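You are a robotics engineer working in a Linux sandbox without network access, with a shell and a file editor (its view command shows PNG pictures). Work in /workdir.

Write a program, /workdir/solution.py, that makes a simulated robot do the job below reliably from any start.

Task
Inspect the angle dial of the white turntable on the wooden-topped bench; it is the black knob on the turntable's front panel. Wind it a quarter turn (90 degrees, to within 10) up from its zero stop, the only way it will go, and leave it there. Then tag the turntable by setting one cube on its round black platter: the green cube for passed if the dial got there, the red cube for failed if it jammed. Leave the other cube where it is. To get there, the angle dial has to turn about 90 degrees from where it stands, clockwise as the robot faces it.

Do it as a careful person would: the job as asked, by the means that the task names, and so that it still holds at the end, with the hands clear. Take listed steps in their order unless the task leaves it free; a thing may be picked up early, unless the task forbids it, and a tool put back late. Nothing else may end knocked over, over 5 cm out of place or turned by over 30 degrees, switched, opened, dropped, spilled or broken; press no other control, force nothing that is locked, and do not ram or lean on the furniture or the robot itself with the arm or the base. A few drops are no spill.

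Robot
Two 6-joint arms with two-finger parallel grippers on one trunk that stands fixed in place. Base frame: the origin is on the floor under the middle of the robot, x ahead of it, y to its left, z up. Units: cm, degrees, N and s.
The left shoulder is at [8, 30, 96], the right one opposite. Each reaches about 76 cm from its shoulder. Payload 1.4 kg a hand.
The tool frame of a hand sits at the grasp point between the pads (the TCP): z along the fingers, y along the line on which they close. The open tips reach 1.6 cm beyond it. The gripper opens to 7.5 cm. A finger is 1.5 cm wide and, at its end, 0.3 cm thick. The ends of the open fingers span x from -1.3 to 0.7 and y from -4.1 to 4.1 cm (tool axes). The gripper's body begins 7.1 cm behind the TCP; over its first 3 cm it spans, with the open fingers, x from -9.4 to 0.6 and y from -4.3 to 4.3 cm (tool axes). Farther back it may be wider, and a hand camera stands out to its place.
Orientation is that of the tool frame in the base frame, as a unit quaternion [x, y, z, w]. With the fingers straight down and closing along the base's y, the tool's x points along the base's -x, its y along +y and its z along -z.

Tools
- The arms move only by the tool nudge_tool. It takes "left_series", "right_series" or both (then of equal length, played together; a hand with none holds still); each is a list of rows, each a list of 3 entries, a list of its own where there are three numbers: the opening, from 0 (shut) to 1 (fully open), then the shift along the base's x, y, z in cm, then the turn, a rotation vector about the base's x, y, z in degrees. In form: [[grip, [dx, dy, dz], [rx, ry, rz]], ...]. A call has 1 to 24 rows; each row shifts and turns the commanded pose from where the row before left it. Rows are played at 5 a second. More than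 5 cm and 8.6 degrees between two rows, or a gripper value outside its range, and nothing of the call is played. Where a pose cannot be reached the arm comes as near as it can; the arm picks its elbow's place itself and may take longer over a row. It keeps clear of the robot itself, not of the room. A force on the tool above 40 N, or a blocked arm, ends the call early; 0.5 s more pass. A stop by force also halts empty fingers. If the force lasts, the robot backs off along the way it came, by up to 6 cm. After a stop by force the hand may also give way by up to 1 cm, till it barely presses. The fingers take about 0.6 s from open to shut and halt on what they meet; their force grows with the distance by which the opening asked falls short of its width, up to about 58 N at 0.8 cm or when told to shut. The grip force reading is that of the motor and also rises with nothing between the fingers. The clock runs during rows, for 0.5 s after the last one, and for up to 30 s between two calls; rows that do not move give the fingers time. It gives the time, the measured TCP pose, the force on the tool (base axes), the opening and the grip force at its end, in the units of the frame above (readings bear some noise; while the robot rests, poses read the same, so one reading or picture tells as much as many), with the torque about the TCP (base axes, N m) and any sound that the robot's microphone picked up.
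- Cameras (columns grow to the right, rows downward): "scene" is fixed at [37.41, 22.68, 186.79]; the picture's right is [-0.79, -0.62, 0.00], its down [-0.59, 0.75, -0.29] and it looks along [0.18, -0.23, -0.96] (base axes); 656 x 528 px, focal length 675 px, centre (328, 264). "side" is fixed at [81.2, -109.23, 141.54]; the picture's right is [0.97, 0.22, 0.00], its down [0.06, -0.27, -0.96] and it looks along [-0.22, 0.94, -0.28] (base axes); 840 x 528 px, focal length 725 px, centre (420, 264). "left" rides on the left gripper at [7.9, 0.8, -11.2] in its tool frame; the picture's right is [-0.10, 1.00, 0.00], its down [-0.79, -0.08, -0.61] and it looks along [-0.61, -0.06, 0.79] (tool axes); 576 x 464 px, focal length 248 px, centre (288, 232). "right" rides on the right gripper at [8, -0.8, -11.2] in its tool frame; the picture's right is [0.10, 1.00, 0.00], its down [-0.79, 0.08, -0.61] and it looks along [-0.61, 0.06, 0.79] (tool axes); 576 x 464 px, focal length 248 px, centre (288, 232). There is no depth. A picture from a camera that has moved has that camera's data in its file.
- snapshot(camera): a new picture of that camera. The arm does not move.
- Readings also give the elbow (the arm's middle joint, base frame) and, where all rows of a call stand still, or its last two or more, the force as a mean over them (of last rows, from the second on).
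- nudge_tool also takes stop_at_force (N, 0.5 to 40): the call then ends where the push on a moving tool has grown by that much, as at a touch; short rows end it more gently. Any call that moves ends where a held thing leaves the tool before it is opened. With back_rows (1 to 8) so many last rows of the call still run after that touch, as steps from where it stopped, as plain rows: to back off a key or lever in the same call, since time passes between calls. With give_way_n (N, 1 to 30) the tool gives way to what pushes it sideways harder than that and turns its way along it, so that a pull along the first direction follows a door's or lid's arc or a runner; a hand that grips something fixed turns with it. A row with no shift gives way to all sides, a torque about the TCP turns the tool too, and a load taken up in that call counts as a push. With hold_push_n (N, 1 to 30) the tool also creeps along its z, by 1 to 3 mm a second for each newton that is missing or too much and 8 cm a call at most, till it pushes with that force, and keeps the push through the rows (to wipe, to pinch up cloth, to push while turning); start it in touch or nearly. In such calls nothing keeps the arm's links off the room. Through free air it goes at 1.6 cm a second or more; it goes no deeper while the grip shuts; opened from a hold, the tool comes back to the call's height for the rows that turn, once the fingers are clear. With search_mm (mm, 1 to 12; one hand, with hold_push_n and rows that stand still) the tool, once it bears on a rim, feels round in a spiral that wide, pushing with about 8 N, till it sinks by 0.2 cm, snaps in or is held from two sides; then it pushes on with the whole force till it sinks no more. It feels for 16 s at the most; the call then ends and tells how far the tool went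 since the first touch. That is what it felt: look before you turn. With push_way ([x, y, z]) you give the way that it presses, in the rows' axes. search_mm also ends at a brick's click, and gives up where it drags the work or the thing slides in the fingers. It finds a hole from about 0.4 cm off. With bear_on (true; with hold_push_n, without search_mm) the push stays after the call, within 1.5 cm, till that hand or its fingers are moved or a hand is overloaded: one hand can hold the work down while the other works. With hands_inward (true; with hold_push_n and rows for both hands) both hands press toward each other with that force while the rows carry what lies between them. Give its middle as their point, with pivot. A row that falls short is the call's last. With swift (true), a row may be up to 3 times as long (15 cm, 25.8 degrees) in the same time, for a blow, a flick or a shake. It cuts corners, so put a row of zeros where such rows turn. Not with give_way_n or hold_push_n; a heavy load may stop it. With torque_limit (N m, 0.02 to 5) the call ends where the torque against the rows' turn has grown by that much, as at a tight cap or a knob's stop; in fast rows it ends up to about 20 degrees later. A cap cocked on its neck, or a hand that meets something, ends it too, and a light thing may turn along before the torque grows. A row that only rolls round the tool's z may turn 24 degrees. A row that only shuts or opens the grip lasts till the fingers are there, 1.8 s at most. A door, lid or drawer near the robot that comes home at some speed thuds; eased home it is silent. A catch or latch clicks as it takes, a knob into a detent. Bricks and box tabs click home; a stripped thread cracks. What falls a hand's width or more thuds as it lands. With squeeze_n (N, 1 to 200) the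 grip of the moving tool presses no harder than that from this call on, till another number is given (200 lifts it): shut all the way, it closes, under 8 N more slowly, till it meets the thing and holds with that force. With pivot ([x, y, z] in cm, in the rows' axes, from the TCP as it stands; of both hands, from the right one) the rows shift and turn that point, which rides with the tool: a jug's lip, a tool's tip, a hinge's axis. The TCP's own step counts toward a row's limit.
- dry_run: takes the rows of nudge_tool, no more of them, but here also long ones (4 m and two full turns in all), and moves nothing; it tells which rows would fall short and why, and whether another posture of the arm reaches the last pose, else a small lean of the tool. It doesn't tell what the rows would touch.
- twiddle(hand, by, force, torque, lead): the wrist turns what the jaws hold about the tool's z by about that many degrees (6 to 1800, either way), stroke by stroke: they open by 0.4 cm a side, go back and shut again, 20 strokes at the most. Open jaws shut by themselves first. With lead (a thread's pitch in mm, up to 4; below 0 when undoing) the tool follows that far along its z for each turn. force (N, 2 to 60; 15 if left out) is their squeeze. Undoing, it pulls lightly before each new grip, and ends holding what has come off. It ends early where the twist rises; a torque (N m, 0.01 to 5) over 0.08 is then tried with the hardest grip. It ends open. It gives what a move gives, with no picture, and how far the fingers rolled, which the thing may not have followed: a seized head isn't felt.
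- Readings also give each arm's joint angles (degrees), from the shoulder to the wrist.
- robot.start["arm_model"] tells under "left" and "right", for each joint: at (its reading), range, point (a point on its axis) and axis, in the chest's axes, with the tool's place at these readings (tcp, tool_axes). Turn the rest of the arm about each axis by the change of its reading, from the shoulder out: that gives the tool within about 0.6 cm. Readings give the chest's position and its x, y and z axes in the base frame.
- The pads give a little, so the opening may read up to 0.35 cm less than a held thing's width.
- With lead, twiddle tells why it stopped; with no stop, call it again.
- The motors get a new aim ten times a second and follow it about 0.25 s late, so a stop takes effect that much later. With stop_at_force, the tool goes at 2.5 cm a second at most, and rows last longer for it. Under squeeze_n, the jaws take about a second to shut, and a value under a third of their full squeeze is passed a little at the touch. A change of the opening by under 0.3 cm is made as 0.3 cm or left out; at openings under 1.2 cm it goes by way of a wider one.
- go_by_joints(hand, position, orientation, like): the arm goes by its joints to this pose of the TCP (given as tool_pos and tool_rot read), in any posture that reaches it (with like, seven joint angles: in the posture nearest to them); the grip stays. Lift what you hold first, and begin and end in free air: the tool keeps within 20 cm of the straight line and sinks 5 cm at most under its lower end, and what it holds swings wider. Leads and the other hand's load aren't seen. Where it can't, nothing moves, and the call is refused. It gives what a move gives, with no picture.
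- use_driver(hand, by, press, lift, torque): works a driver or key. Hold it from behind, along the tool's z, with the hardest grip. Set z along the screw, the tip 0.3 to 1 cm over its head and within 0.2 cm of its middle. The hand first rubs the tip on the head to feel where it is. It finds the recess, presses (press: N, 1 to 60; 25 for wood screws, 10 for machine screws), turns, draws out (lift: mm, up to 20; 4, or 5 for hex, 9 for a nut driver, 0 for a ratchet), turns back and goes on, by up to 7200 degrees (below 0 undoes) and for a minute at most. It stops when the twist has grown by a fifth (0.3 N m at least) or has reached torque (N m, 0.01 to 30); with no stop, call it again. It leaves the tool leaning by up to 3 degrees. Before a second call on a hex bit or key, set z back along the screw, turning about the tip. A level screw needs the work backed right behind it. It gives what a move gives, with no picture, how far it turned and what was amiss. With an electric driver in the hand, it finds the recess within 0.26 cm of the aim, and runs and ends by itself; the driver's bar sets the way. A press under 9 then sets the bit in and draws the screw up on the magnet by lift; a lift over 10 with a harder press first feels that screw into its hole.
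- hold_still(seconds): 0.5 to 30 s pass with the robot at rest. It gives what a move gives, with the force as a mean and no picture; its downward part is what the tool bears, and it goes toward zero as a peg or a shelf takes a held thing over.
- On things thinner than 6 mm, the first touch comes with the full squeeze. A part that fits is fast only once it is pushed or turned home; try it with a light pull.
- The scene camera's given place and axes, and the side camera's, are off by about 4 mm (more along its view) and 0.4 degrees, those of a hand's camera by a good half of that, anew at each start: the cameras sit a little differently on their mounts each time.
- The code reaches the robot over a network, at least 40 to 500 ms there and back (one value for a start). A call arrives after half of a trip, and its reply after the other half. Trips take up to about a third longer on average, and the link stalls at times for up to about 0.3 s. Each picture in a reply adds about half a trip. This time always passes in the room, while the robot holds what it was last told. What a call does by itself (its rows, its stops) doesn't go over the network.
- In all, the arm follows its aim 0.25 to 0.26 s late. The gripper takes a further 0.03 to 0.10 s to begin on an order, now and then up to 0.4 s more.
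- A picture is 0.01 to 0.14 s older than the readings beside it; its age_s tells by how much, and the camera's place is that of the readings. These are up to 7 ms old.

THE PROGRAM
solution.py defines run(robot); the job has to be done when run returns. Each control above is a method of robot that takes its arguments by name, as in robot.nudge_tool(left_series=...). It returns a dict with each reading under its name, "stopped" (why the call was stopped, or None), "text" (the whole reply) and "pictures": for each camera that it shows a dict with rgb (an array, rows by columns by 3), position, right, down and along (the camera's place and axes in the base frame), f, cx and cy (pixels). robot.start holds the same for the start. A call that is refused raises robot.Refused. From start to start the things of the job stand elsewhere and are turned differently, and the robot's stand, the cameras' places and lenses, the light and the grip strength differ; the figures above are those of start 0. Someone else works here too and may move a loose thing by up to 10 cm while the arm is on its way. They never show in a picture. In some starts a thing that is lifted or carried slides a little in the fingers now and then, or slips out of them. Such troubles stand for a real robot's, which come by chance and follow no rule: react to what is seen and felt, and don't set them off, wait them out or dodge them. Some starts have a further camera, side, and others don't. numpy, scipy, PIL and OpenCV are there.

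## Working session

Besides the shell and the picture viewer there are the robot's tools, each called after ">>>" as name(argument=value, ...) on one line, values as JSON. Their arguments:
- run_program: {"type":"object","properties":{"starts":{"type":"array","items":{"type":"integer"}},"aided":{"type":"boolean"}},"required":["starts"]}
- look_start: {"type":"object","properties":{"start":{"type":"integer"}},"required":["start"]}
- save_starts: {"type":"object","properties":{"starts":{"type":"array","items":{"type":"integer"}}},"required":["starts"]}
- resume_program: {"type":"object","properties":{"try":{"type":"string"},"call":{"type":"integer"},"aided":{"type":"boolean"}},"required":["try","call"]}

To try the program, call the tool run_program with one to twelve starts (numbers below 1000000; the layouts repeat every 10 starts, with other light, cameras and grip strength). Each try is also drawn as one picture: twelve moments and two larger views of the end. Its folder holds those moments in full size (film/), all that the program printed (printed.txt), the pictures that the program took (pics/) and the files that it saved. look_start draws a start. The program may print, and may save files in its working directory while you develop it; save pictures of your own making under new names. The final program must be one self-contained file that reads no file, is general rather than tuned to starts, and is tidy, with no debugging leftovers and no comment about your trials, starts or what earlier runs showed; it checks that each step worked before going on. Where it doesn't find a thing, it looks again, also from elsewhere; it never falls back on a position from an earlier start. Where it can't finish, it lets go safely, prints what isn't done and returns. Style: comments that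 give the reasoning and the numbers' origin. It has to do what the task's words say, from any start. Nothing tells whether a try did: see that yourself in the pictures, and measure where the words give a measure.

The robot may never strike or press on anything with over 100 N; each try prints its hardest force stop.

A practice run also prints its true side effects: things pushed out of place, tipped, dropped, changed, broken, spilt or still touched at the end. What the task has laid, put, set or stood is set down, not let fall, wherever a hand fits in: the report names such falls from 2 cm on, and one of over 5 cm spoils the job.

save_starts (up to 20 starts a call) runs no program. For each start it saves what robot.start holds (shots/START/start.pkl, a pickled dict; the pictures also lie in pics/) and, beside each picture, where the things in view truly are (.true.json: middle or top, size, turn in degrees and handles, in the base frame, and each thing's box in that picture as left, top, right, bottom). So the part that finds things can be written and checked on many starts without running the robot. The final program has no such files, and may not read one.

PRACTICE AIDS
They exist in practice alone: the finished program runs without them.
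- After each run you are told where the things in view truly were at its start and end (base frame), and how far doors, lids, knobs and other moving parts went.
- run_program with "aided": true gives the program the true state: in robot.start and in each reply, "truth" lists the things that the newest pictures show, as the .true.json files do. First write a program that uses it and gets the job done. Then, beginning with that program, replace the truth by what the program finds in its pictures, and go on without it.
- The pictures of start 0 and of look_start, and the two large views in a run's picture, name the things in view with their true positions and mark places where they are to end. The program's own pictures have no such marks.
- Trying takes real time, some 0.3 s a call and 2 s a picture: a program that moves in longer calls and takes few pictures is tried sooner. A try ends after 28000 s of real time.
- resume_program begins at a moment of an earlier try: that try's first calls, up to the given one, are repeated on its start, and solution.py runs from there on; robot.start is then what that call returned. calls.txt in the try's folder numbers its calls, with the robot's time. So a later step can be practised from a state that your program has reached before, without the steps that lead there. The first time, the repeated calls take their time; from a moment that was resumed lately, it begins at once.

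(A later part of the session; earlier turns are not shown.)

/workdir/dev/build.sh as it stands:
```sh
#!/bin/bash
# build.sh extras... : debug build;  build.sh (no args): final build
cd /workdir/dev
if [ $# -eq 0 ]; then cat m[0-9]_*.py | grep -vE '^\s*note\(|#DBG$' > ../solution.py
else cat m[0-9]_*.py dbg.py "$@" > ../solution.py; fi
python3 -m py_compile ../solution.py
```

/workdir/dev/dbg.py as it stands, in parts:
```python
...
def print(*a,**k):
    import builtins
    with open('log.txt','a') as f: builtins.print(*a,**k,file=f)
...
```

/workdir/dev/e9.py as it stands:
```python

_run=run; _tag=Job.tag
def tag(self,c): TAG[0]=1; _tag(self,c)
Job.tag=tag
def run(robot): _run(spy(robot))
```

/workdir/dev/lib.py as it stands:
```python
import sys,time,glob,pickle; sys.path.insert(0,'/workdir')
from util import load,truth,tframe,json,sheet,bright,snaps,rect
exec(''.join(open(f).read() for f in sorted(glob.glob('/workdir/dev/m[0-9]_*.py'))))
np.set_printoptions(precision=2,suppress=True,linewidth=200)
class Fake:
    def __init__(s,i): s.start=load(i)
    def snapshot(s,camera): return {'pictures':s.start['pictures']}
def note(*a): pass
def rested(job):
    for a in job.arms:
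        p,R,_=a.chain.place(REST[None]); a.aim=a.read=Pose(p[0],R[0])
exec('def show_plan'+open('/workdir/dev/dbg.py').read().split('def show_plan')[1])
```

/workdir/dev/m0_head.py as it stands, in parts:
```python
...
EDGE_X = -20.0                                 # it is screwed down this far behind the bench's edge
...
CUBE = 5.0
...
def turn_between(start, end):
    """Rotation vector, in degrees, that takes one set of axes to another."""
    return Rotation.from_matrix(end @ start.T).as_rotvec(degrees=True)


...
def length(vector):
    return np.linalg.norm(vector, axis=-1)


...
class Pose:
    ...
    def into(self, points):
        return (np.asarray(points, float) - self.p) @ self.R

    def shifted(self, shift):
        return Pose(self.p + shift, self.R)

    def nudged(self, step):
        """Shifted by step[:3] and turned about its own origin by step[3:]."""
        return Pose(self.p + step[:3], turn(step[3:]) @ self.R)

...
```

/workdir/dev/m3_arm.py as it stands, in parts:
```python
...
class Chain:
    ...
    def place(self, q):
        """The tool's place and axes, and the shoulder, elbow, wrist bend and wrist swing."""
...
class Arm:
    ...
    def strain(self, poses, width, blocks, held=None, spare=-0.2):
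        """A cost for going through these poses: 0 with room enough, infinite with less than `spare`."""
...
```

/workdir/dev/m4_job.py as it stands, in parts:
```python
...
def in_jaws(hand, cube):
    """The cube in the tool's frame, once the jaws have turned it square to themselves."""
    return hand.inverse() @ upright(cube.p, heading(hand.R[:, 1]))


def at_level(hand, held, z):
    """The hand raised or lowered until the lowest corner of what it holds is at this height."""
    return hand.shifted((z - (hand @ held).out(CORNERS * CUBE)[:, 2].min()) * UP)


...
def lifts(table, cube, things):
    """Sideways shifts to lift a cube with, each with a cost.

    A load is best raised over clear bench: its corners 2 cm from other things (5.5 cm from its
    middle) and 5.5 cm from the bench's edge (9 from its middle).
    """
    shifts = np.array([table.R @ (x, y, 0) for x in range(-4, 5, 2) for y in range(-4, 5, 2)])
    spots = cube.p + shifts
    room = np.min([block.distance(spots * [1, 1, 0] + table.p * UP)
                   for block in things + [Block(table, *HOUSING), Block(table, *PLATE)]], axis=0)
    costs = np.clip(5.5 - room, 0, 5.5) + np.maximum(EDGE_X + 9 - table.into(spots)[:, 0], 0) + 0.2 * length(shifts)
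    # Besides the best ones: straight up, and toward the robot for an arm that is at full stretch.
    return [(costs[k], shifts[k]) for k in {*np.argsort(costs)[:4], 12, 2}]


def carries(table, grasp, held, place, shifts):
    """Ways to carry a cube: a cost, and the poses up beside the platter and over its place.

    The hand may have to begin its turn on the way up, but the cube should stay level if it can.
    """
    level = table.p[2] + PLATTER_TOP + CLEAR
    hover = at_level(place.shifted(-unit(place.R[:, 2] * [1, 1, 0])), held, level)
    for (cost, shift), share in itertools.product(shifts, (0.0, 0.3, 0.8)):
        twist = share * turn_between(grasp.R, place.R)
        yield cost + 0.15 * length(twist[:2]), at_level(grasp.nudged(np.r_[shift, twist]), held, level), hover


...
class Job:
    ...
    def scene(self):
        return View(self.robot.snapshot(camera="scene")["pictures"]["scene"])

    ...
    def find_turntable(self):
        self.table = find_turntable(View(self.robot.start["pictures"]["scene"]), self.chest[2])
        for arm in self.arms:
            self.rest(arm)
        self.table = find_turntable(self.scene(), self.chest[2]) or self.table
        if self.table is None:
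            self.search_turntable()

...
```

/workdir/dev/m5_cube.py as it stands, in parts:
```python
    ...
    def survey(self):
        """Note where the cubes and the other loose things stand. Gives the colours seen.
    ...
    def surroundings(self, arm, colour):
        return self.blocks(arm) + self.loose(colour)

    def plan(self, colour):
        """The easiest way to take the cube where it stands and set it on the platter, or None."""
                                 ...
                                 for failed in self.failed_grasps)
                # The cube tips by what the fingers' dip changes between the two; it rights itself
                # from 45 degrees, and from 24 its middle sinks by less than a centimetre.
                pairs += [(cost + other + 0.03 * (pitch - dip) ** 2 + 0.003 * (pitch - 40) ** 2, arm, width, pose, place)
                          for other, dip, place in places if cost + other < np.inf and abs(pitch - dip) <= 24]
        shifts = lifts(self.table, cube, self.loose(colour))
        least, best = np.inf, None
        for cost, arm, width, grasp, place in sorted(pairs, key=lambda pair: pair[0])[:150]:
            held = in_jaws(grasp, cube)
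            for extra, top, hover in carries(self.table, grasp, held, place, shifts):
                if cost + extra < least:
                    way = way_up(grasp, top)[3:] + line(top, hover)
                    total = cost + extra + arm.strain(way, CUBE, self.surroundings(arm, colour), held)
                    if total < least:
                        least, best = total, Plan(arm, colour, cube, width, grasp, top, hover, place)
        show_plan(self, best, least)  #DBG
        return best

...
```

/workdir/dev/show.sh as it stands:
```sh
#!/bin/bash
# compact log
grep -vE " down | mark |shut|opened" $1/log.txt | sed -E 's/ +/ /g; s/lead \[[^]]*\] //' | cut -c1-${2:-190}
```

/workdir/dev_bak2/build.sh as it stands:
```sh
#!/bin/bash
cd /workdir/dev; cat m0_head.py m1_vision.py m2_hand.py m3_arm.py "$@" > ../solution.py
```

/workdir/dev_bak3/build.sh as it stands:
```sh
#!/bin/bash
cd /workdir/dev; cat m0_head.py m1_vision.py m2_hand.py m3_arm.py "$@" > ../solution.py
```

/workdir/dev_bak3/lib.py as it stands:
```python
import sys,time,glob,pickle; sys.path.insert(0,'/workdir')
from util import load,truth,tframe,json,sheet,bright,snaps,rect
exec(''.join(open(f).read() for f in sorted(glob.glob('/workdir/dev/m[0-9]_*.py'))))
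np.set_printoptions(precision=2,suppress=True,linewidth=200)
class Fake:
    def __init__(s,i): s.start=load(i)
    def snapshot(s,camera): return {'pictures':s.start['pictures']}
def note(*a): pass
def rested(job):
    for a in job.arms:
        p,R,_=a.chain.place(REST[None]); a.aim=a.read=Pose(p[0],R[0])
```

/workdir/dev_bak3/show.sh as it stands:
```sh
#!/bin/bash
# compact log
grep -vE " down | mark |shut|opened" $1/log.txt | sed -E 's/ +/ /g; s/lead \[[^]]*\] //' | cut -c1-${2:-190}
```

```bash
cd /workdir && python3 - <<'EOF'
def sub(path,old,new,count=1):
    s=open(path).read(); assert s.count(old)>=1,(path,old); open(path,'w').write(s.replace(old,new,count))
p='dev/m4_job.py'
sub(p,'''    costs = np.clip(5.5 - room, 0, 5.5) + np.maximum(EDGE_X + 9 - table.into(spots)[:, 0], 0) + 0.2 * length(shifts)
    # Besides the best ones: straight up, and toward the robot for an arm that is at full stretch.
    return [(costs[k], shifts[k]) for k in {*np.argsort(costs)[:4], 12, 2}]
''','''    brink = np.maximum(EDGE_X + 9 - table.into(spots)[:, 0], 0)
    costs = np.clip(5.5 - room, 0, 5.5) + 0.5 * brink ** 2 + 0.2 * length(shifts)
    return [(costs[k], shifts[k]) for k in np.argsort(costs)]
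''')
sub(p,"each with a cost.","each with a cost, the best first.")
sub(p,'''        twist = share * turn_between(grasp.R, place.R)
        yield cost + 0.15 * length(twist[:2]), at_level(grasp.nudged(np.r_[shift, twist]), held, level), hover
''','''        yield cost + 0.15 * share * length(twist[:2]), tops[share].shifted(shift), hover
''')
sub(p,'''    for (cost, shift), share in itertools.product(shifts, (0.0, 0.3, 0.8)):
''','''    twist = turn_between(grasp.R, place.R)
    tops = {share: at_level(grasp.nudged(np.r_[0, 0, 0, share * twist]), held, level) for share in (0.0, 0.3, 0.8)}
    for (cost, shift), share in itertools.product(shifts, tops):
''')
p='dev/m5_cube.py'
sub(p,'''            held = in_jaws(grasp, cube)
            for extra''','''            held, blocks = in_jaws(grasp, cube), self.surroundings(arm, colour)
            for extra''')
sub(p,"arm.strain(way, CUBE, self.surroundings(arm, colour), held)","arm.strain(way, CUBE, blocks, held)")
EOF
cat > dev/t_plan.py <<'EOF'
exec(open('/workdir/dev/lib.py').read())
for i in map(int,sys.argv[1:]):
    job=Job(Fake(i)); job.table=find_turntable(job.scene(),96.); _p=print; print=lambda *a,**k:None; job.survey(); print=_p; rested(job)
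    for c in job.cubes:
        t0=time.time(); print(i,c,end=' ')
        job.plan(c); print('      %.1fs'%(time.time()-t0),end=' ')
EOF
python3 dev/t_plan.py 0 3 8 9 10 13 18 19 28 38
```

```text
0 green plan right cost 39.7 cube [-12.79 -17.02   2.5 ] yaw 20 pitch 12>12>12 w 6.4 shift [ 2. -4.] place [-6.09 -3.03 11.5 ] slack [50, 27, 32]
      1.2s 0 red plan right cost 22.0 cube [-16.07 -31.87   2.5 ] yaw -0 pitch 12>12>12 w 7.5 shift [ 4. -0.] place [-6.09 -3.03 11.5 ] slack [36, 27, 32]
      1.3s 3 green plan right cost 24.9 cube [-12.71 -22.22   2.5 ] yaw -3 pitch 12>12>12 w 7.5 shift [ 2. -0.] place [-4.77 -2.27 11.5 ] slack [47, 23, 28]
      1.3s 3 red plan right cost 16.5 cube [-16.31 -31.84   2.5 ] yaw -1 pitch 12>12>12 w 7.5 shift [ 4. -0.] place [-4.77 -2.27 11.5 ] slack [32, 23, 28]
      1.3s 8 green plan left cost 12.7 cube [-12.54 -21.94   2.5 ] yaw -20 pitch 12>12>16 w 7.5 shift [-0.  2.] place [-3.64  1.04 11.5 ] slack [38, 21, 37]
      1.6s 8 red plan right cost 21.0 cube [-15.01 -31.89   2.5 ] yaw -0 pitch 16>16>12 w 7.5 shift [ 4. -0.] place [-6.   -3.19 11.5 ] slack [41, 31, 35]
      1.6s 9 green plan right cost 23.4 cube [-10.87 -23.33   2.5 ] yaw -37 pitch 24>24>12 w 6.4 shift [ 0. -2.] place [-5.23 -2.47 11.5 ] slack [30, 24, 31]
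      2.0s 9 red plan right cost 16.7 cube [-13.11 -34.31   2.5 ] yaw -1 pitch 12>12>12 w 7.5 shift [ 2. -0.] place [-5.23 -2.47 11.5 ] slack [40, 25, 31]
      1.9s 10 green plan right cost 33.1 cube [-12.76 -17.09   2.5 ] yaw 20 pitch 12>12>12 w 6.4 shift [ 2. -4.] place [-5.21 -2.5  11.5 ] slack [46, 25, 29]
      1.2s 10 red plan right cost 17.6 cube [-15.9  -32.08   2.5 ] yaw -0 pitch 12>12>12 w 7.5 shift [ 4. -0.] place [-5.21 -2.5  11.5 ] slack [33, 25, 29]
      1.4s 13 green plan right cost 28.3 cube [-12.71 -22.29   2.5 ] yaw -3 pitch 12>12>12 w 7.5 shift [ 2. -0.] place [-5.68 -2.7  11.5 ] slack [49, 26, 31]
      2.0s 13 red plan right cost 19.9 cube [-16.32 -31.93   2.5 ] yaw -1 pitch 12>12>12 w 7.5 shift [4. 0.] place [-5.68 -2.7  11.5 ] slack [34, 26, 31]
      1.6s 18 green plan left cost 13.7 cube [-12.62 -21.97   2.5 ] yaw -20 pitch 12>12>16 w 7.5 shift [0. 2.] place [-3.63  1.08 11.5 ] slack [37, 19, 38]
      2.0s 18 red plan right cost 21.0 cube [-15.14 -31.94   2.5 ] yaw -0 pitch 16>16>12 w 7.5 shift [ 4. -0.] place [-6.03 -3.14 11.5 ] slack [42, 30, 35]
      1.8s 19 green plan right cost 27.7 cube [-10.79 -23.42   2.5 ] yaw -37 pitch 24>24>12 w 6.4 shift [ 0. -2.] place [-5.67 -2.71 11.5 ] slack [30, 22, 29]
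      2.7s 19 red plan right cost 20.2 cube [-12.96 -34.42   2.5 ] yaw -0 pitch 12>12>12 w 7.5 shift [ 2. -0.] place [-5.67 -2.71 11.5 ] slack [41, 23, 29]
      2.3s 28 green plan left cost 15.8 cube [-12.52 -22.06   2.5 ] yaw -20 pitch 12>12>12 w 7.5 shift [-2.  4.] place [-4.1   1.24 11.5 ] slack [31, 29, 43]
      1.8s 28 red plan right cost 21.3 cube [-14.96 -31.92   2.5 ] yaw 0 pitch 12>12>12 w 7.5 shift [ 4. -0.] place [-6.04 -3.13 11.5 ] slack [38, 28, 33]
      1.6s 38 green plan left cost 9.6 cube [-12.62 -22.1    2.5 ] yaw -20 pitch 12>12>16 w 7.5 shift [0. 2.] place [-3.62  1.1  11.5 ] slack [40, 27, 45]
      1.3s 38 red plan right cost 15.1 cube [-15.13 -32.17   2.5 ] yaw 0 pitch 12>12>12 w 7.5 shift [ 4. -0.] place [-4.76 -2.3  11.5 ] slack [33, 24, 29]
      1.2s 
```

```bash
cd /workdir && dev/build.sh e9.py
```

```text
(no output)
```

>>> run_program(starts=[110,111,112,113,114,115,116,117,118,119], aided=true)

```text
start 110: the program ran to its end; ended at 121 s after 76 calls; force stops 0; side effects: none; picture: runs/019_start110/film.png
truly, at the start (base frame, cm): angle dial middle [60.0, 13.8, 93.1], turned to -0.0 degrees (shut 0.0, open 120.0); cube middle [62.0, -11.1, 92.5], turned 20.0 degrees; turntable top top [74.8, 6.0, 98.3], turned -180.0 degrees; cube middle [58.8, -26.0, 92.5], turned -180.0 degrees; battery pack middle [59.6, -36.0, 94.0], turned -87.0 degrees; turntable start button middle [61.3, -2.7, 93.8], slid to -0.0 (shut 0.0, open 0.2); battery charger middle [77.8, -30.0, 92.1], turned -90.0 degrees; kitchen scale tare button middle [64.4, -62.8, 91.9], slid to -0.0 (shut 0.0, open 0.2); kitchen scale middle [72.8, -57.0, 90.9], turned -88.0 degrees; turntable platter middle [74.8, 6.0, 97.8], turned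 to 0.0 degrees (shut 0.0, open 360.0)
truly, at the end (base frame, cm): angle dial middle [60.0, 13.8, 93.1], turned to 89.4 degrees (shut 0.0, open 120.0); cube middle [70.5, 4.5, 100.8], turned 15.0 degrees; turntable top top [74.8, 6.0, 98.3], turned -180.0 degrees; cube middle [58.8, -26.0, 92.5], turned -180.0 degrees; battery pack middle [59.6, -36.0, 94.0], turned -87.0 degrees
truly, parts that move: angle dial turns from 0 (shut) to 120 (open) degrees: -0 at the start, -0 to 89.4 on the way, 89.4 at the end; turntable start button slides from 0 (shut) to 2 (open) mm: -0 at the start, -0 to -0 on the way, -0 at the end; kitchen scale tare button slides from 0 (shut) to 2 (open) mm: -0 at the start, -0 to -0 on the way, -0 at the end; turntable platter turns from 0 (shut) to 360 (open) degrees: 0 at the start, 0 to 0 on the way, 0 at the end; left instrument bench drawer slides from 0 (shut) to 415 (open) mm: 0 at the start, 0 to 0 on the way, 0 at the end; zero button slides from 0 (shut) to 2 (open) mm: -0 at the start, -0 to -0 on the way, -0 at the end; force probe slides from 0 (shut) to 100 (open) mm: -0 at the start, -0 to -0 on the way, -0 at the end; force gauge switch turns from -18 (shut) to 18 (open) degrees: -18 at the start, -18 to -18 on the way, -18 at the end

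start 111: the program ran to its end; ended at 104 s after 79 calls; force stops 0; side effects: none; picture: runs/019_start111/film.png
truly, at the start (base frame, cm): angle dial middle [48.6, -36.2, 93.1], turned to -0.0 degrees (shut 0.0, open 120.0); cube middle [32.1, -62.2, 92.5], turned 111.0 degrees; turntable top top [53.6, -52.2, 98.3], turned 135.0 degrees; cube middle [19.7, -68.0, 92.5], turned 135.0 degrees; turntable start button middle [37.9, -48.8, 93.8], slid to -0.0 (shut 0.0, open 0.2); battery pack middle [13.2, -75.6, 94.0], turned -132.0 degrees; battery charger middle [30.3, -79.8, 92.1], turned -135.0 degrees; turntable platter middle [53.6, -52.2, 97.8], turned to 0.0 degrees (shut 0.0, open 360.0); left instrument bench drawer middle [47.6, -57.6, 77.7], slid to 0.0 (shut 0.0, open 41.5); kitchen scale middle [7.6, -95.3, 90.9], turned -133.0 degrees; battery charger cord middle [40.8, -89.9, 90.9]
truly, at the end (base frame, cm): angle dial middle [48.6, -36.2, 93.1], turned to 91.4 degrees (shut 0.0, open 120.0); cube middle [54.2, -52.9, 100.8], turned 155.0 degrees; turntable top top [53.6, -52.2, 98.3], turned 135.0 degrees; turntable start button middle [37.9, -48.8, 93.8], slid to -0.0 (shut 0.0, open 0.2); turntable platter middle [53.6, -52.2, 97.8], turned to -0.0 degrees (shut 0.0, open 360.0); cube middle [19.7, -68.0, 92.5], turned 135.0 degrees; left instrument bench drawer middle [47.6, -57.6, 77.7], slid to 0.0 (shut 0.0, open 41.5)
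truly, parts that move: angle dial turns from 0 (shut) to 120 (open) degrees: -0 at the start, -0 to 91.4 on the way, 91.4 at the end; turntable start button slides from 0 (shut) to 2 (open) mm: -0 at the start, -0 to -0 on the way, -0 at the end; turntable platter turns from 0 (shut) to 360 (open) degrees: 0 at the start, 0 to 0 on the way, -0 at the end; left instrument bench drawer slides from 0 (shut) to 415 (open) mm: 0 at the start, 0 to 0 on the way, 0 at the end; zero button slides from 0 (shut) to 2 (open) mm: -0 at the start, -0 to -0 on the way, -0 at the end; force probe slides from 0 (shut) to 100 (open) mm: -0 at the start, -0 to -0 on the way, -0 at the end; force gauge switch turns from -18 (shut) to 18 (open) degrees: -18 at the start, -18 to -18 on the way, -18 at the end; press lever turns from 0 (shut) to 90 (open) degrees: -0 at the start, -0 to -0 on the way, -0 at the end

start 112: the program ran to its end; ended at 8 s after 4 calls; force stops 0; side effects: none; picture: runs/019_start112/film.png
truly, at the start (base frame, cm): angle dial middle [50.0, 8.8, 93.1], turned to -0.0 degrees (shut 0.0, open 120.0); cube middle [56.4, -17.9, 92.5], turned 159.0 degrees; turntable top top [64.8, 1.0, 98.3], turned -180.0 degrees; cube middle [52.0, -27.0, 92.5], turned -180.0 degrees; battery pack middle [52.8, -37.0, 94.0], turned -87.0 degrees; turntable start button middle [51.3, -7.7, 93.8], slid to -0.0 (shut 0.0, open 0.2); battery charger middle [67.8, -35.0, 92.1], turned -90.0 degrees; force probe middle [69.2, 35.0, 113.0], slid to -0.0 (shut 0.0, open 10.0); force gauge switch middle [62.8, 37.2, 119.6], turned to -18.0 degrees (shut -18.0, open 18.0); zero button middle [63.8, 32.9, 119.9], slid to -0.0 (shut 0.0, open 0.2);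 turntable platter middle [64.8, 1.0, 97.8], turned to 0.0 degrees (shut 0.0, open 360.0); left instrument bench drawer middle [64.4, -7.1, 77.7], slid to 0.0 (shut 0.0, open 41.5)
truly, at the end (base frame, cm): angle dial middle [50.0, 8.8, 93.1], turned to -0.0 degrees (shut 0.0, open 120.0); cube middle [56.4, -17.9, 92.5], turned 159.0 degrees; turntable top top [64.8, 1.0, 98.3], turned -180.0 degrees; cube middle [52.0, -27.0, 92.5], turned -180.0 degrees; battery pack middle [52.8, -37.0, 94.0], turned -87.0 degrees; force gauge switch middle [62.8, 37.2, 119.6], turned to -18.0 degrees (shut -18.0, open 18.0); zero button middle [63.8, 32.9, 119.9], slid to -0.0 (shut 0.0, open 0.2); force probe middle [69.2, 35.0, 113.0], slid to -0.0 (shut 0.0, open 10.0); turntable start button middle [51.3, -7.7, 93.8], slid to -0.0 (shut 0.0, open 0.2); turntable platter middle [64.8, 1.0, 97.8], turned to 0.0 degrees (shut 0.0, open 360.0); press lever middle [70.0, 27.8, 128.8], turned to -0.0 degrees (shut 0.0, open 90.0); battery charger middle [67.8, -35.0, 92.1], turned -90.0 degrees
truly, parts that move: angle dial turns from 0 (shut) to 120 (open) degrees: -0 at the start, -0 to -0 on the way, -0 at the end; turntable start button slides from 0 (shut) to 2 (open) mm: -0 at the start, -0 to -0 on the way, -0 at the end; force probe slides from 0 (shut) to 100 (open) mm: -0 at the start, -0 to -0 on the way, -0 at the end; force gauge switch turns from -18 (shut) to 18 (open) degrees: -18 at the start, -18 to -18 on the way, -18 at the end; zero button slides from 0 (shut) to 2 (open) mm: -0 at the start, -0 to -0 on the way, -0 at the end; turntable platter turns from 0 (shut) to 360 (open) degrees: 0 at the start, 0 to 0 on the way, 0 at the end; left instrument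 bench drawer slides from 0 (shut) to 415 (open) mm: 0 at the start, 0 to 0 on the way, 0 at the end; press lever turns from 0 (shut) to 90 (open) degrees: -0 at the start, -0 to -0 on the way, -0 at the end

start 113: the program ran to its end; ended at 116 s after 76 calls; force stops 0; side effects: none; picture: runs/019_start113/film.png
truly, at the start (base frame, cm): angle dial middle [60.0, 13.8, 93.1], turned to -0.0 degrees (shut 0.0, open 120.0); cube middle [62.3, -16.3, 92.5], turned 100.0 degrees; turntable top top [74.8, 6.0, 98.3], turned -180.0 degrees; cube middle [58.8, -26.0, 92.5], turned -180.0 degrees; battery pack middle [59.6, -36.0, 94.0], turned -87.0 degrees; turntable start button middle [61.3, -2.7, 93.8], slid to -0.0 (shut 0.0, open 0.2); battery charger middle [77.8, -30.0, 92.1], turned -90.0 degrees; kitchen scale middle [72.8, -57.0, 90.9], turned -88.0 degrees; turntable platter middle [74.8, 6.0, 97.8], turned to 0.0 degrees (shut 0.0, open 360.0)
truly, at the end (base frame, cm): angle dial middle [60.0, 13.8, 93.1], turned to 90.0 degrees (shut 0.0, open 120.0); cube middle [70.7, 4.1, 100.8], turned 107.0 degrees; turntable top top [74.8, 6.0, 98.3], turned 180.0 degrees; cube middle [58.8, -26.0, 92.5], turned -180.0 degrees; battery pack middle [59.6, -36.0, 94.0], turned -87.0 degrees
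truly, parts that move: angle dial turns from 0 (shut) to 120 (open) degrees: -0 at the start, -0 to 90 on the way, 90 at the end; turntable start button slides from 0 (shut) to 2 (open) mm: -0 at the start, -0 to -0 on the way, -0 at the end; turntable platter turns from 0 (shut) to 360 (open) degrees: 0 at the start, 0 to 0 on the way, -0 at the end; left instrument bench drawer slides from 0 (shut) to 415 (open) mm: 0 at the start, 0 to 0 on the way, 0 at the end; zero button slides from 0 (shut) to 2 (open) mm: -0 at the start, -0 to -0 on the way, -0 at the end; force probe slides from 0 (shut) to 100 (open) mm: -0 at the start, -0 to -0 on the way, -0 at the end; force gauge switch turns from -18 (shut) to 18 (open) degrees: -18 at the start, -18 to -18 on the way, -18 at the end; press lever turns from 0 (shut) to 90 (open) degrees: -0 at the start, -0 to -0 on the way, -0 at the end

start 114: the program ran to its end; ended at 128 s after 81 calls; force stops 0; side effects: none; picture: runs/019_start114/film.png
truly, at the start (base frame, cm): angle dial middle [50.0, 8.8, 93.1], turned to -0.0 degrees (shut 0.0, open 120.0); cube middle [56.4, -20.2, 92.5], turned 128.0 degrees; turntable top top [64.8, 1.0, 98.3], turned -180.0 degrees; cube middle [52.0, -27.7, 92.5], turned -180.0 degrees; battery pack middle [52.8, -37.7, 94.0], turned -87.0 degrees; turntable start button middle [51.3, -7.7, 93.8], slid to -0.0 (shut 0.0, open 0.2); battery charger middle [67.8, -35.0, 92.1], turned -90.0 degrees; force probe middle [69.2, 35.0, 113.0], slid to -0.0 (shut 0.0, open 10.0); force gauge switch middle [62.8, 37.2, 119.6], turned to -18.0 degrees (shut -18.0, open 18.0); turntable platter middle [64.8, 1.0, 97.8], turned to 0.0 degrees (shut 0.0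, open 360.0); zero button middle [63.8, 32.9, 119.9], slid to -0.0 (shut 0.0, open 0.2); left instrument bench drawer middle [64.4, -7.1, 77.7], slid to 0.0 (shut 0.0, open 41.5); kitchen scale tare button middle [54.4, -67.8, 91.9], slid to -0.0 (shut 0.0, open 0.2)
truly, at the end (base frame, cm): angle dial middle [50.0, 8.8, 93.1], turned to 90.6 degrees (shut 0.0, open 120.0); cube middle [64.0, 0.5, 100.8], turned 118.0 degrees; cube middle [52.0, -27.7, 92.5], turned -180.0 degrees; battery pack middle [52.8, -37.7, 94.0], turned -87.0 degrees; turntable start button middle [51.3, -7.7, 93.8], slid to -0.0 (shut 0.0, open 0.2); force gauge switch middle [62.8, 37.2, 119.6], turned to -18.0 degrees (shut -18.0, open 18.0); zero button middle [63.8, 32.9, 119.9], slid to -0.0 (shut 0.0, open 0.2); battery charger middle [67.8, -35.0, 92.1], turned -90.0 degrees
truly, parts that move: angle dial turns from 0 (shut) to 120 (open) degrees: -0 at the start, -0 to 90.6 on the way, 90.6 at the end; turntable start button slides from 0 (shut) to 2 (open) mm: -0 at the start, -0 to -0 on the way, -0 at the end; force probe slides from 0 (shut) to 100 (open) mm: -0 at the start, -0 to -0 on the way, -0 at the end; force gauge switch turns from -18 (shut) to 18 (open) degrees: -18 at the start, -18 to -18 on the way, -18 at the end; turntable platter turns from 0 (shut) to 360 (open) degrees: 0 at the start, 0 to 0 on the way, -0 at the end; zero button slides from 0 (shut) to 2 (open) mm: -0 at the start, -0 to -0 on the way, -0 at the end; left instrument bench drawer slides from 0 (shut) to 415 (open) mm: 0 at the start, 0 to 0 on the way, 0 at the end; kitchen scale tare button slides from 0 (shut) to 2 (open) mm: -0 at the start, -0 to -0 on the way, -0 at the end

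start 115: the program ran to its end; ended at 156 s after 110 calls; force stops 0; side effects: none; picture: runs/019_start115/film.png
truly, at the start (base frame, cm): angle dial middle [48.6, -29.1, 93.1], turned to -0.0 degrees (shut 0.0, open 120.0); cube middle [34.2, -54.0, 92.5], turned -82.0 degrees; turntable top top [53.6, -45.1, 98.3], turned 135.0 degrees; turntable start button middle [37.9, -41.7, 93.8], slid to -0.0 (shut 0.0, open 0.2); left instrument bench drawer middle [47.6, -50.6, 77.7], slid to 0.0 (shut 0.0, open 41.5); cube middle [19.4, -56.2, 92.5], turned 135.0 degrees; turntable platter middle [53.6, -45.1, 97.8], turned to 0.0 degrees (shut 0.0, open 360.0); battery pack middle [12.9, -63.9, 94.0], turned -132.0 degrees; battery charger middle [30.3, -72.7, 92.1], turned -135.0 degrees
truly, at the end (base frame, cm): angle dial middle [48.6, -29.1, 93.1], turned to 90.4 degrees (shut 0.0, open 120.0); cube middle [54.5, -45.5, 100.8], turned -106.0 degrees; turntable top top [53.6, -45.1, 98.3], turned 135.0 degrees; turntable start button middle [37.9, -41.7, 93.8], slid to -0.0 (shut 0.0, open 0.2); cube middle [19.4, -56.2, 92.5], turned 135.0 degrees; turntable platter middle [53.6, -45.1, 97.8], turned to -0.0 degrees (shut 0.0, open 360.0); battery pack middle [12.9, -63.9, 94.0], turned -132.0 degrees; left instrument bench drawer middle [47.6, -50.6, 77.7], slid to 0.0 (shut 0.0, open 41.5); battery charger middle [30.3, -72.7, 92.1], turned -135.0 degrees
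truly, parts that move: angle dial turns from 0 (shut) to 120 (open) degrees: -0 at the start, -0 to 90.4 on the way, 90.4 at the end; turntable start button slides from 0 (shut) to 2 (open) mm: -0 at the start, -0 to -0 on the way, -0 at the end; left instrument bench drawer slides from 0 (shut) to 415 (open) mm: 0 at the start, 0 to 0 on the way, 0 at the end; turntable platter turns from 0 (shut) to 360 (open) degrees: 0 at the start, 0 to 0 on the way, -0 at the end; zero button slides from 0 (shut) to 2 (open) mm: -0 at the start, -0 to -0 on the way, -0 at the end; force probe slides from 0 (shut) to 100 (open) mm: -0 at the start, -0 to -0 on the way, -0 at the end; force gauge switch turns from -18 (shut) to 18 (open) degrees: -18 at the start, -18 to -18 on the way, -18 at the end; press lever turns from 0 (shut) to 90 (open) degrees: -0 at the start, -0 to -0 on the way, -0 at the end

start 116: the program ran to its end; ended at 110 s after 79 calls; force stops 0; side effects: none; picture: runs/019_start116/film.png
truly, at the start (base frame, cm): angle dial middle [60.0, 3.8, 93.1], turned to -0.0 degrees (shut 0.0, open 120.0); cube middle [64.8, -26.1, 92.5], turned -20.0 degrees; turntable top top [74.8, -4.0, 98.3], turned -180.0 degrees; cube middle [62.0, -41.9, 92.5], turned -180.0 degrees; turntable start button middle [61.3, -12.7, 93.8], slid to -0.0 (shut 0.0, open 0.2); battery pack middle [62.8, -51.9, 94.0], turned -87.0 degrees; battery charger middle [77.8, -40.0, 92.1], turned -90.0 degrees; left instrument bench drawer middle [74.4, -12.1, 77.7], slid to 0.0 (shut 0.0, open 41.5); turntable platter middle [74.8, -4.0, 97.8], turned to 0.0 degrees (shut 0.0, open 360.0)
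truly, at the end (base frame, cm): angle dial middle [60.0, 3.8, 93.1], turned to 89.8 degrees (shut 0.0, open 120.0); cube middle [72.0, -4.9, 100.8], turned 9.0 degrees; turntable top top [74.8, -4.0, 98.3], turned -180.0 degrees; cube middle [62.0, -41.9, 92.5], turned -180.0 degrees; turntable start button middle [61.3, -12.7, 93.8], slid to -0.0 (shut 0.0, open 0.2); battery pack middle [62.8, -51.9, 94.0], turned -87.0 degrees
truly, parts that move: angle dial turns from 0 (shut) to 120 (open) degrees: -0 at the start, -0 to 89.8 on the way, 89.8 at the end; turntable start button slides from 0 (shut) to 2 (open) mm: -0 at the start, -0 to -0 on the way, -0 at the end; left instrument bench drawer slides from 0 (shut) to 415 (open) mm: 0 at the start, 0 to 0 on the way, 0 at the end; turntable platter turns from 0 (shut) to 360 (open) degrees: 0 at the start, 0 to 0 on the way, 0 at the end; zero button slides from 0 (shut) to 2 (open) mm: -0 at the start, -0 to -0 on the way, -0 at the end; force probe slides from 0 (shut) to 100 (open) mm: -0 at the start, -0 to -0 on the way, -0 at the end; force gauge switch turns from -18 (shut) to 18 (open) degrees: -18 at the start, -18 to -18 on the way, -18 at the end; press lever turns from 0 (shut) to 90 (open) degrees: -0 at the start, -0 to -0 on the way, -0 at the end

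start 117: the program ran to its end; ended at 113 s after 75 calls; force stops 0; side effects: none; picture: runs/019_start117/film.png
truly, at the start (base frame, cm): angle dial middle [50.0, 13.8, 93.1], turned to -0.0 degrees (shut 0.0, open 120.0); cube middle [52.6, -16.3, 92.5], turned -102.0 degrees; turntable top top [64.8, 6.0, 98.3], turned -180.0 degrees; cube middle [48.2, -26.0, 92.5], turned -180.0 degrees; battery pack middle [49.0, -36.0, 94.0], turned -87.0 degrees; turntable start button middle [51.3, -2.7, 93.8], slid to -0.0 (shut 0.0, open 0.2); turntable platter middle [64.8, 6.0, 97.8], turned to 0.0 degrees (shut 0.0, open 360.0); battery charger middle [67.8, -30.0, 92.1], turned -90.0 degrees; force probe middle [69.2, 40.0, 113.0], slid to -0.0 (shut 0.0, open 10.0); zero button middle [63.8, 37.9, 119.9], slid to -0.0 (shut 0.0, open 0.2); force gauge switch middle [62.8, 42.2, 119.6], turned to -18.0 degrees (shut -18.0, open 18.0); kitchen scale middle [62.8, -57.0, 90.9], turned -88.0 degrees; left instrument bench drawer middle [64.4, -2.1, 77.7], slid to 0.0 (shut 0.0, open 41.5)
truly, at the end (base frame, cm): angle dial middle [50.0, 13.8, 93.1], turned to 90.1 degrees (shut 0.0, open 120.0); cube middle [64.1, 5.9, 100.8], turned -100.0 degrees; turntable top top [64.8, 6.0, 98.3], turned 180.0 degrees; cube middle [48.2, -26.0, 92.5], turned -180.0 degrees; battery pack middle [49.0, -36.0, 94.0], turned -87.0 degrees; turntable start button middle [51.3, -2.7, 93.8], slid to -0.0 (shut 0.0, open 0.2); battery charger middle [67.8, -30.0, 92.1], turned -90.0 degrees; zero button middle [63.8, 37.9, 119.9], slid to -0.0 (shut 0.0, open 0.2); force gauge switch middle [62.8, 42.2, 119.6], turned to -18.0 degrees (shut -18.0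, open 18.0)
truly, parts that move: angle dial turns from 0 (shut) to 120 (open) degrees: -0 at the start, -0 to 90.1 on the way, 90.1 at the end; turntable start button slides from 0 (shut) to 2 (open) mm: -0 at the start, -0 to -0 on the way, -0 at the end; turntable platter turns from 0 (shut) to 360 (open) degrees: 0 at the start, 0 to 0 on the way, -0 at the end; force probe slides from 0 (shut) to 100 (open) mm: -0 at the start, -0 to -0 on the way, -0 at the end; zero button slides from 0 (shut) to 2 (open) mm: -0 at the start, -0 to -0 on the way, -0 at the end; force gauge switch turns from -18 (shut) to 18 (open) degrees: -18 at the start, -18 to -18 on the way, -18 at the end; left instrument bench drawer slides from 0 (shut) to 415 (open) mm: 0 at the start, 0 to 0 on the way, 0 at the end; press lever turns from 0 (shut) to 90 (open) degrees: -0 at the start, -0 to -0 on the way, -0 at the end

start 118: the program ran to its end; ended at 110 s after 87 calls; force stops 0; side effects: none; picture: runs/019_start118/film.png
truly, at the start (base frame, cm): angle dial middle [60.0, 13.8, 93.1], turned to -0.0 degrees (shut 0.0, open 120.0); cube middle [62.2, -16.0, 92.5], turned 160.0 degrees; turntable top top [74.8, 6.0, 98.3], turned -180.0 degrees; cube middle [59.7, -26.0, 92.5], turned -180.0 degrees; battery pack middle [60.5, -36.0, 94.0], turned -87.0 degrees; turntable start button middle [61.3, -2.7, 93.8], slid to -0.0 (shut 0.0, open 0.2); battery charger middle [77.8, -30.0, 92.1], turned -90.0 degrees; kitchen scale middle [72.8, -57.0, 90.9], turned -88.0 degrees; turntable platter middle [74.8, 6.0, 97.8], turned to 0.0 degrees (shut 0.0, open 360.0)
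truly, at the end (base frame, cm): angle dial middle [60.0, 13.8, 93.1], turned to 89.5 degrees (shut 0.0, open 120.0); cube middle [72.4, 7.1, 100.8], turned 172.0 degrees; turntable top top [74.8, 6.0, 98.3], turned 180.0 degrees; cube middle [59.7, -26.0, 92.5], turned -180.0 degrees; battery pack middle [60.5, -36.0, 94.0], turned -87.0 degrees
truly, parts that move: angle dial turns from 0 (shut) to 120 (open) degrees: -0 at the start, -0 to 89.5 on the way, 89.5 at the end; turntable start button slides from 0 (shut) to 2 (open) mm: -0 at the start, -0 to -0 on the way, -0 at the end; turntable platter turns from 0 (shut) to 360 (open) degrees: 0 at the start, 0 to 0 on the way, -0 at the end; left instrument bench drawer slides from 0 (shut) to 415 (open) mm: 0 at the start, 0 to 0 on the way, 0 at the end; zero button slides from 0 (shut) to 2 (open) mm: -0 at the start, -0 to -0 on the way, -0 at the end; force probe slides from 0 (shut) to 100 (open) mm: -0 at the start, -0 to -0 on the way, -0 at the end; force gauge switch turns from -18 (shut) to 18 (open) degrees: -18 at the start, -18 to -18 on the way, -18 at the end; press lever turns from 0 (shut) to 90 (open) degrees: -0 at the start, -0 to -0 on the way, -0 at the end

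start 119: the program ran to its end; ended at 104 s after 75 calls; force stops 0; side effects: none; picture: runs/019_start119/film.png
truly, at the start (base frame, cm): angle dial middle [60.0, 13.8, 93.1], turned to -0.0 degrees (shut 0.0, open 120.0); cube middle [64.1, -17.5, 92.5], turned 53.0 degrees; turntable top top [74.8, 6.0, 98.3], turned -180.0 degrees; cube middle [62.0, -28.5, 92.5], turned -180.0 degrees; battery pack middle [62.8, -38.5, 94.0], turned -87.0 degrees; turntable start button middle [61.3, -2.7, 93.8], slid to -0.0 (shut 0.0, open 0.2); battery charger middle [77.8, -30.0, 92.1], turned -90.0 degrees; kitchen scale middle [72.8, -57.0, 90.9], turned -88.0 degrees; turntable platter middle [74.8, 6.0, 97.8], turned to 0.0 degrees (shut 0.0, open 360.0)
truly, at the end (base frame, cm): angle dial middle [60.0, 13.8, 93.1], turned to 90.3 degrees (shut 0.0, open 120.0); cube middle [72.0, 6.6, 100.8], turned 80.0 degrees; turntable top top [74.8, 6.0, 98.3], turned 180.0 degrees; cube middle [62.0, -28.5, 92.5], turned -180.0 degrees; battery pack middle [62.8, -38.5, 94.0], turned -87.0 degrees
truly, parts that move: angle dial turns from 0 (shut) to 120 (open) degrees: -0 at the start, -0 to 90.3 on the way, 90.3 at the end; turntable start button slides from 0 (shut) to 2 (open) mm: -0 at the start, -0 to -0 on the way, -0 at the end; turntable platter turns from 0 (shut) to 360 (open) degrees: 0 at the start, 0 to 0 on the way, -0 at the end; left instrument bench drawer slides from 0 (shut) to 415 (open) mm: 0 at the start, 0 to 0 on the way, 0 at the end; zero button slides from 0 (shut) to 2 (open) mm: -0 at the start, -0 to -0 on the way, -0 at the end; force probe slides from 0 (shut) to 100 (open) mm: -0 at the start, -0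 to -0 on the way, -0 at the end; force gauge switch turns from -18 (shut) to 18 (open) degrees: -18 at the start, -18 to -18 on the way, -18 at the end; press lever turns from 0 (shut) to 90 (open) degrees: -0 at the start, -0 to -0 on the way, -0 at the end
```

```bash
cd /workdir; cat runs/019_start112/log.txt; cat runs/019_start112/calls.txt | cut -c1-300; ls runs/019_start112 runs/019_start112/*/; echo; dev/show.sh runs/019_start115 170 | sed -n '8,200p' | grep -v settled
```

```text
Not done: the dial is not inspected and the turntable is not tagged, as no clear way for the left arm.
The left arm stays where it is, as no clear way for the left arm.
1 1.7 s nudge_tool
2 4.4 s nudge_tool
3 5.6 s nudge_tool
4 7.7 s nudge_tool
runs/019_start112:
calls.txt
film
film.png
log.txt
pics
printed.txt
solution.py

runs/019_start112/film/:
00_0s.png
01_0s.png
02_0s.png
03_6s.png
04_6s.png
05_6s.png
06_6s.png
07_6s.png
08_6s.png
09_8s.png
10_8s.png
11_8s.png

runs/019_start112/pics/:
000_left.json
000_left.png
000_right.json
000_right.png
000_scene.json
000_scene.png
000_side.json
000_side.png

 33.0 r angle 45.3 p [ 44.38 -24.94 95.77] err [ 0.29 0.21 0.51 -1.42 0.64 -0.78] F [-4.1 -4.9 -0.9] w 4.19 0.1 [45.2]
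 [sound] [('heard', 'click')]
 55.6 r turned p [ 48.35 -28.27 93.9 ] err [ 0.35 0.27 0.66 -1.11 0.82 -0.94] F [-0.1 2.1 2.6] w 2.76 10.2 [90.3]
 59.9 r angle 89.9 p [ 44.75 -25. 95.73] err [ 0.28 0.2 0.51 -1.47 0.63 -0.79] F [-2.2 -4.5 -1.5] w 4.16 0.1 [90.4]
The dial got to 90 degrees.
 true [([34.2, -54.0, 92.5], -82.0, 0), ([19.4, -56.2, 92.5], 135.0, 0)]
 survey ['green', 'red'] {'green': (array([ -7.2, -20.2, 2.5]), 7), 'red': (array([-15.82, -32.19, 2.5 ]), 44)} 6
plan right cost 8.3 cube [ -7.2 -20.2 2.5] yaw 54 pitch 56>50>48 w 7.5 shift [0. 0.] place [-1.14 -0.63 11.5 ] slack [20, 33, 28]
 73.8 r standoff p [ 30.49 -54.26 103.58] err [0. 0. 0. 0. 0. 0.] F [-0.9 3. -3.2] w 4.16 0.1 ([34.2, -54.0, 92.5], -82.0, 0)
 true [([34.2, -54.0, 92.5], -82.0, 0), ([19.4, -56.2, 92.5], 135.0, 0)]
 survey ['green'] {'green': (array([ -7.27, -20.22, 2.5 ]), 7), 'red': (array([-15.82, -32.19, 2.5 ]), 44)} 8
 73.8 r aligned p [ 30.38 -53.88 104.08] err [-0.11 0.38 0.5 -0.2 -0.32 0.33] F [-0.9 3. -3.2] w 4.16 0.1 ([34.2, -54.0, 92.5], -82.0, 0)
 76.1 r aligned p [ 32.16 -54.52 99.37] err [-0.27 0.24 0.51 -0.18 -0.84 -0.14] F [ 0.4 -4.4 3.2] w 7.45 0.0 ([34.2, -54.0, 92.5], -82.0, 0)
 77.7 r aligned p [ 32.73 -53.87 96.52] err [-0.21 0.21 0.57 -0.13 -0.55 -0.09] F [-0.3 -1.2 1.8] w 7.45 0.0 ([34.2, -54.0, 92.5], -82.0, 0)
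 79.3 r aligned p [ 33.29 -54.04 94.11] err [-0.11 0.2 0.58 0.05 -0.14 0.01] F [-0.6 -1.9 1.8] w 7.45 0.0 ([34.2, -54.0, 92.5], -82.0, 0)
 81.1 r gripped p [ 33.26 -53.98 93.8 ] err [-0.11 0.2 0.58 0.05 -0.14 0.01] F [-1. -0.1 0.7] w 4.97 30.0 ([34.2, -54.0, 92.5], -82.0, 0)
 [stopped] stopped in row 11 (right hand): the held thing left the tool; the comm [24.45, 29.96, 100.29] [33.42, -54.47, 105.0]
Starting over with the cube, as the arm did not get through its move: stopped in row 11 (right hand): the held thing left the tool; the commanded pose is now the measured
 true [([32.5, -51.1, 92.5], -130.0, 0), ([19.4, -56.2, 92.5], 135.0, 0)]
 survey ['green', 'red'] {'green': (array([-10.37, -19.47, 2.5 ]), 49), 'red': (array([-15.82, -32.19, 2.5 ]), 44)} 6
plan right cost 0.4 cube [-10.37 -19.47 2.5 ] yaw 6 pitch 40>40>40 w 7.5 shift [-0. -2.] place [-0.7 -0.38 11.5 ] slack [34, 35, 44]
 98.3 r standoff p [ 28.05 -47.15 102.75] err [0. 0. 0. 0. 0. 0.] F [0.9 1.3 2.1] w 7.45 0.0 ([32.5, -51.1, 92.5], -130.0, 0)
 true [([32.5, -51.1, 92.5], -130.0, 0), ([19.4, -56.2, 92.5], 135.0, 0)]
 survey ['green', 'red'] {'green': (array([-10.37, -19.48, 2.5 ]), 49), 'red': (array([-15.82, -32.18, 2.5 ]), 45)} 6
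 98.3 r aligned p [ 27.87 -46.74 103.06] err [-0.18 0.41 0.31 -0.6 -0.06 -0. ] F [0.9 1.3 2.1] w 7.45 0.0 ([32.5, -51.1, 92.5], -130.0, 0)
 100.8 r aligned p [ 29.96 -49.15 98.52] err [-0.09 0.28 0.45 -0.08 0.35 -0.11] F [-0.8 1. 1. ] w 7.45 0.0 ([32.5, -51.1, 92.5], -130.0, 0)
 102.2 r aligned p [ 30.71 -49.75 96.42] err [-0.1 0.15 0.5 0.23 0.83 -0.24] F [-0.7 1.2 2.2] w 7.45 0.1 ([32.5, -51.1, 92.5], -130.0, 0)
 103.9 r aligned p [ 31.9 -50.54 93.99] err [-0.06 0.14 0.49 0.12 1.1 -0.35] F [-0.2 -0.6 1.9] w 7.45 0.1 ([32.5, -51.1, 92.5], -130.0, 0)
 105.9 r gripped p [ 31.9 -50.59 93.77] err [-0.06 0.14 0.49 0.12 1.1 -0.35] F [-0.1 1.3 0.4] w 4.97 30.9 ([32.5, -51.1, 92.5], -130.0, 0)
 [stopped] stopped in row 7 (right hand): the held thing left the tool; the comma [24.46, 29.96, 100.29] [30.37, -51.91, 99.75]
Starting over with the cube, as the arm did not get through its move: stopped in row 7 (right hand): the held thing left the tool; the commanded pose is now the measured 
 true [([30.5, -52.2, 92.5], -130.0, 0), ([19.4, -56.2, 92.5], 135.0, 0)]
 survey ['green', 'red'] {'green': (array([-11. , -21.61, 2.5 ]), 49), 'red': (array([-15.81, -32.18, 2.5 ]), 44)} 6
plan right cost 0.0 cube [-11. -21.61 2.5 ] yaw 5 pitch 40>40>40 w 7.5 shift [0. 0.] place [-0.7 -0.38 11.5 ] slack [32, 33, 44]
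 122.3 r standoff p [ 26.11 -48.03 102.88] err [0. 0. 0. 0. 0. 0.] F [-0.2 1.2 2. ] w 7.5 0.1 ([30.5, -52.2, 92.5], -130.0, 0)
 true [([30.5, -52.2, 92.5], -130.0, 0), ([19.4, -56.2, 92.5], 135.0, 0)]
 survey ['green', 'red'] {'green': (array([-11.01, -21.48, 2.5 ]), 49), 'red': (array([-15.8 , -32.19, 2.5 ]), 44)} 6
 122.3 r aligned p [ 25.98 -47.58 103.21] err [-0.13 0.45 0.33 -0.39 -0.01 -0.05] F [-0.2 1.2 2. ] w 7.5 0.1 ([30.5, -52.2, 92.5], -130.0, 0)
 124.8 r aligned p [ 28.02 -50.16 98.54] err [-0.06 0.33 0.43 -0.07 0.45 -0.61] F [-0.2 0.6 3.5] w 7.5 0.1 ([30.5, -52.2, 92.5], -130.0, 0)
 126.3 r aligned p [ 28.69 -50.87 96.11] err [0.01 0.29 0.44 0.32 0.63 0.06] F [ 3.5 -1.9 2.2] w 7.5 0.0 ([30.5, -52.2, 92.5], -130.0, 0)
 128.0 r aligned p [ 29.78 -51.51 94.12] err [-0.1 0.17 0.46 0.22 0.84 -0.38] F [-2.2 0.2 1.1] w 7.5 0.0 ([30.5, -52.2, 92.5], -130.0, 0)
 129.8 r gripped p [ 29.71 -51.53 93.97] err [-0.1 0.17 0.46 0.22 0.84 -0.38] F [-0.5 0.4 1. ] w 4.97 30.6 ([30.5, -52.2, 92.5], -130.0, 0)
 in hand [ 0.03 -0.05 -0.07 -0.69 -1.16 -0.65]
 132.6 r carry p [ 29.58 -51.35 105.94] err [-0.1 0.17 0.46 0.22 0.84 -0.38] F [-1.1 1.1 -5.2] w 4.97 30.3 ([30.2, -51.9, 104.5], -130.0, 1)
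 in hand [-0. 0. -0.03 0.01 -0.7 -0.07]
 133.7 r carry p [ 29.75 -51.41 106.27] err [-0.1 0.17 0.46 0.22 0.84 -0.38] F [ 0.3 1.3 -2.5] w 4.97 30.2 ([30.4, -52.0, 104.8], -130.0, 1)
 in hand [ 0.01 0.01 -0.03 -0.14 -0.14 -0.07]
 135.9 r carry p [ 36.92 -49.11 106.68] err [-0.1 0.17 0.46 0.22 0.84 -0.38] F [-4. 1.9 -5.1] w 4.97 30.0 ([37.6, -49.8, 105.2], -122.0, 0)
 in hand [ 0. -0.02 -0. 0.43 -0.15 0.44]
 137.9 r carry p [ 44.42 -46.96 106.26] err [-0.1 0.17 0.46 0.22 0.84 -0.38] F [-3.8 1. -3.4] w 4.97 30.1 ([45.2, -47.5, 104.8], -115.0, 1)
 in hand [-0.03 -0. 0.01 0.2 -0.25 0.1 ]
 139.9 r carry p [ 52.07 -44.88 106.97] err [-0.1 0.17 0.46 0.22 0.84 -0.38] F [-6.2 1.6 -4.8] w 4.97 30.9 ([52.9, -45.4, 105.5], -107.0, 1)
 147.8 r eased p [ 53.54 -44.99 102.31] err [-0.1 0.17 0.46 0.22 0.84 -0.38] F [ 0.1 0.3 -0.2] w 4.97 30.4 ([54.5, -45.4, 100.9], -106.0, 1)
 148.8 r released p [ 53.55 -44.97 102.3 ] err [-0.1 0.17 0.46 0.22 0.84 -0.38] F [-0.1 -0.6 0.7] w 7.45 0.0 ([54.5, -45.5, 100.8], -106.0, 0)
 true [([54.5, -45.5, 100.8], -106.0, 0), ([19.4, -56.2, 92.5], 135.0, 0)]
 survey ['green', 'red'] {'green': (array([ 0.9 , 0.42, 10.8 ]), -16), 'red': (array([-15.81, -32.19, 2.5 ]), 44)} 6
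The green cube stands on the platter.
```

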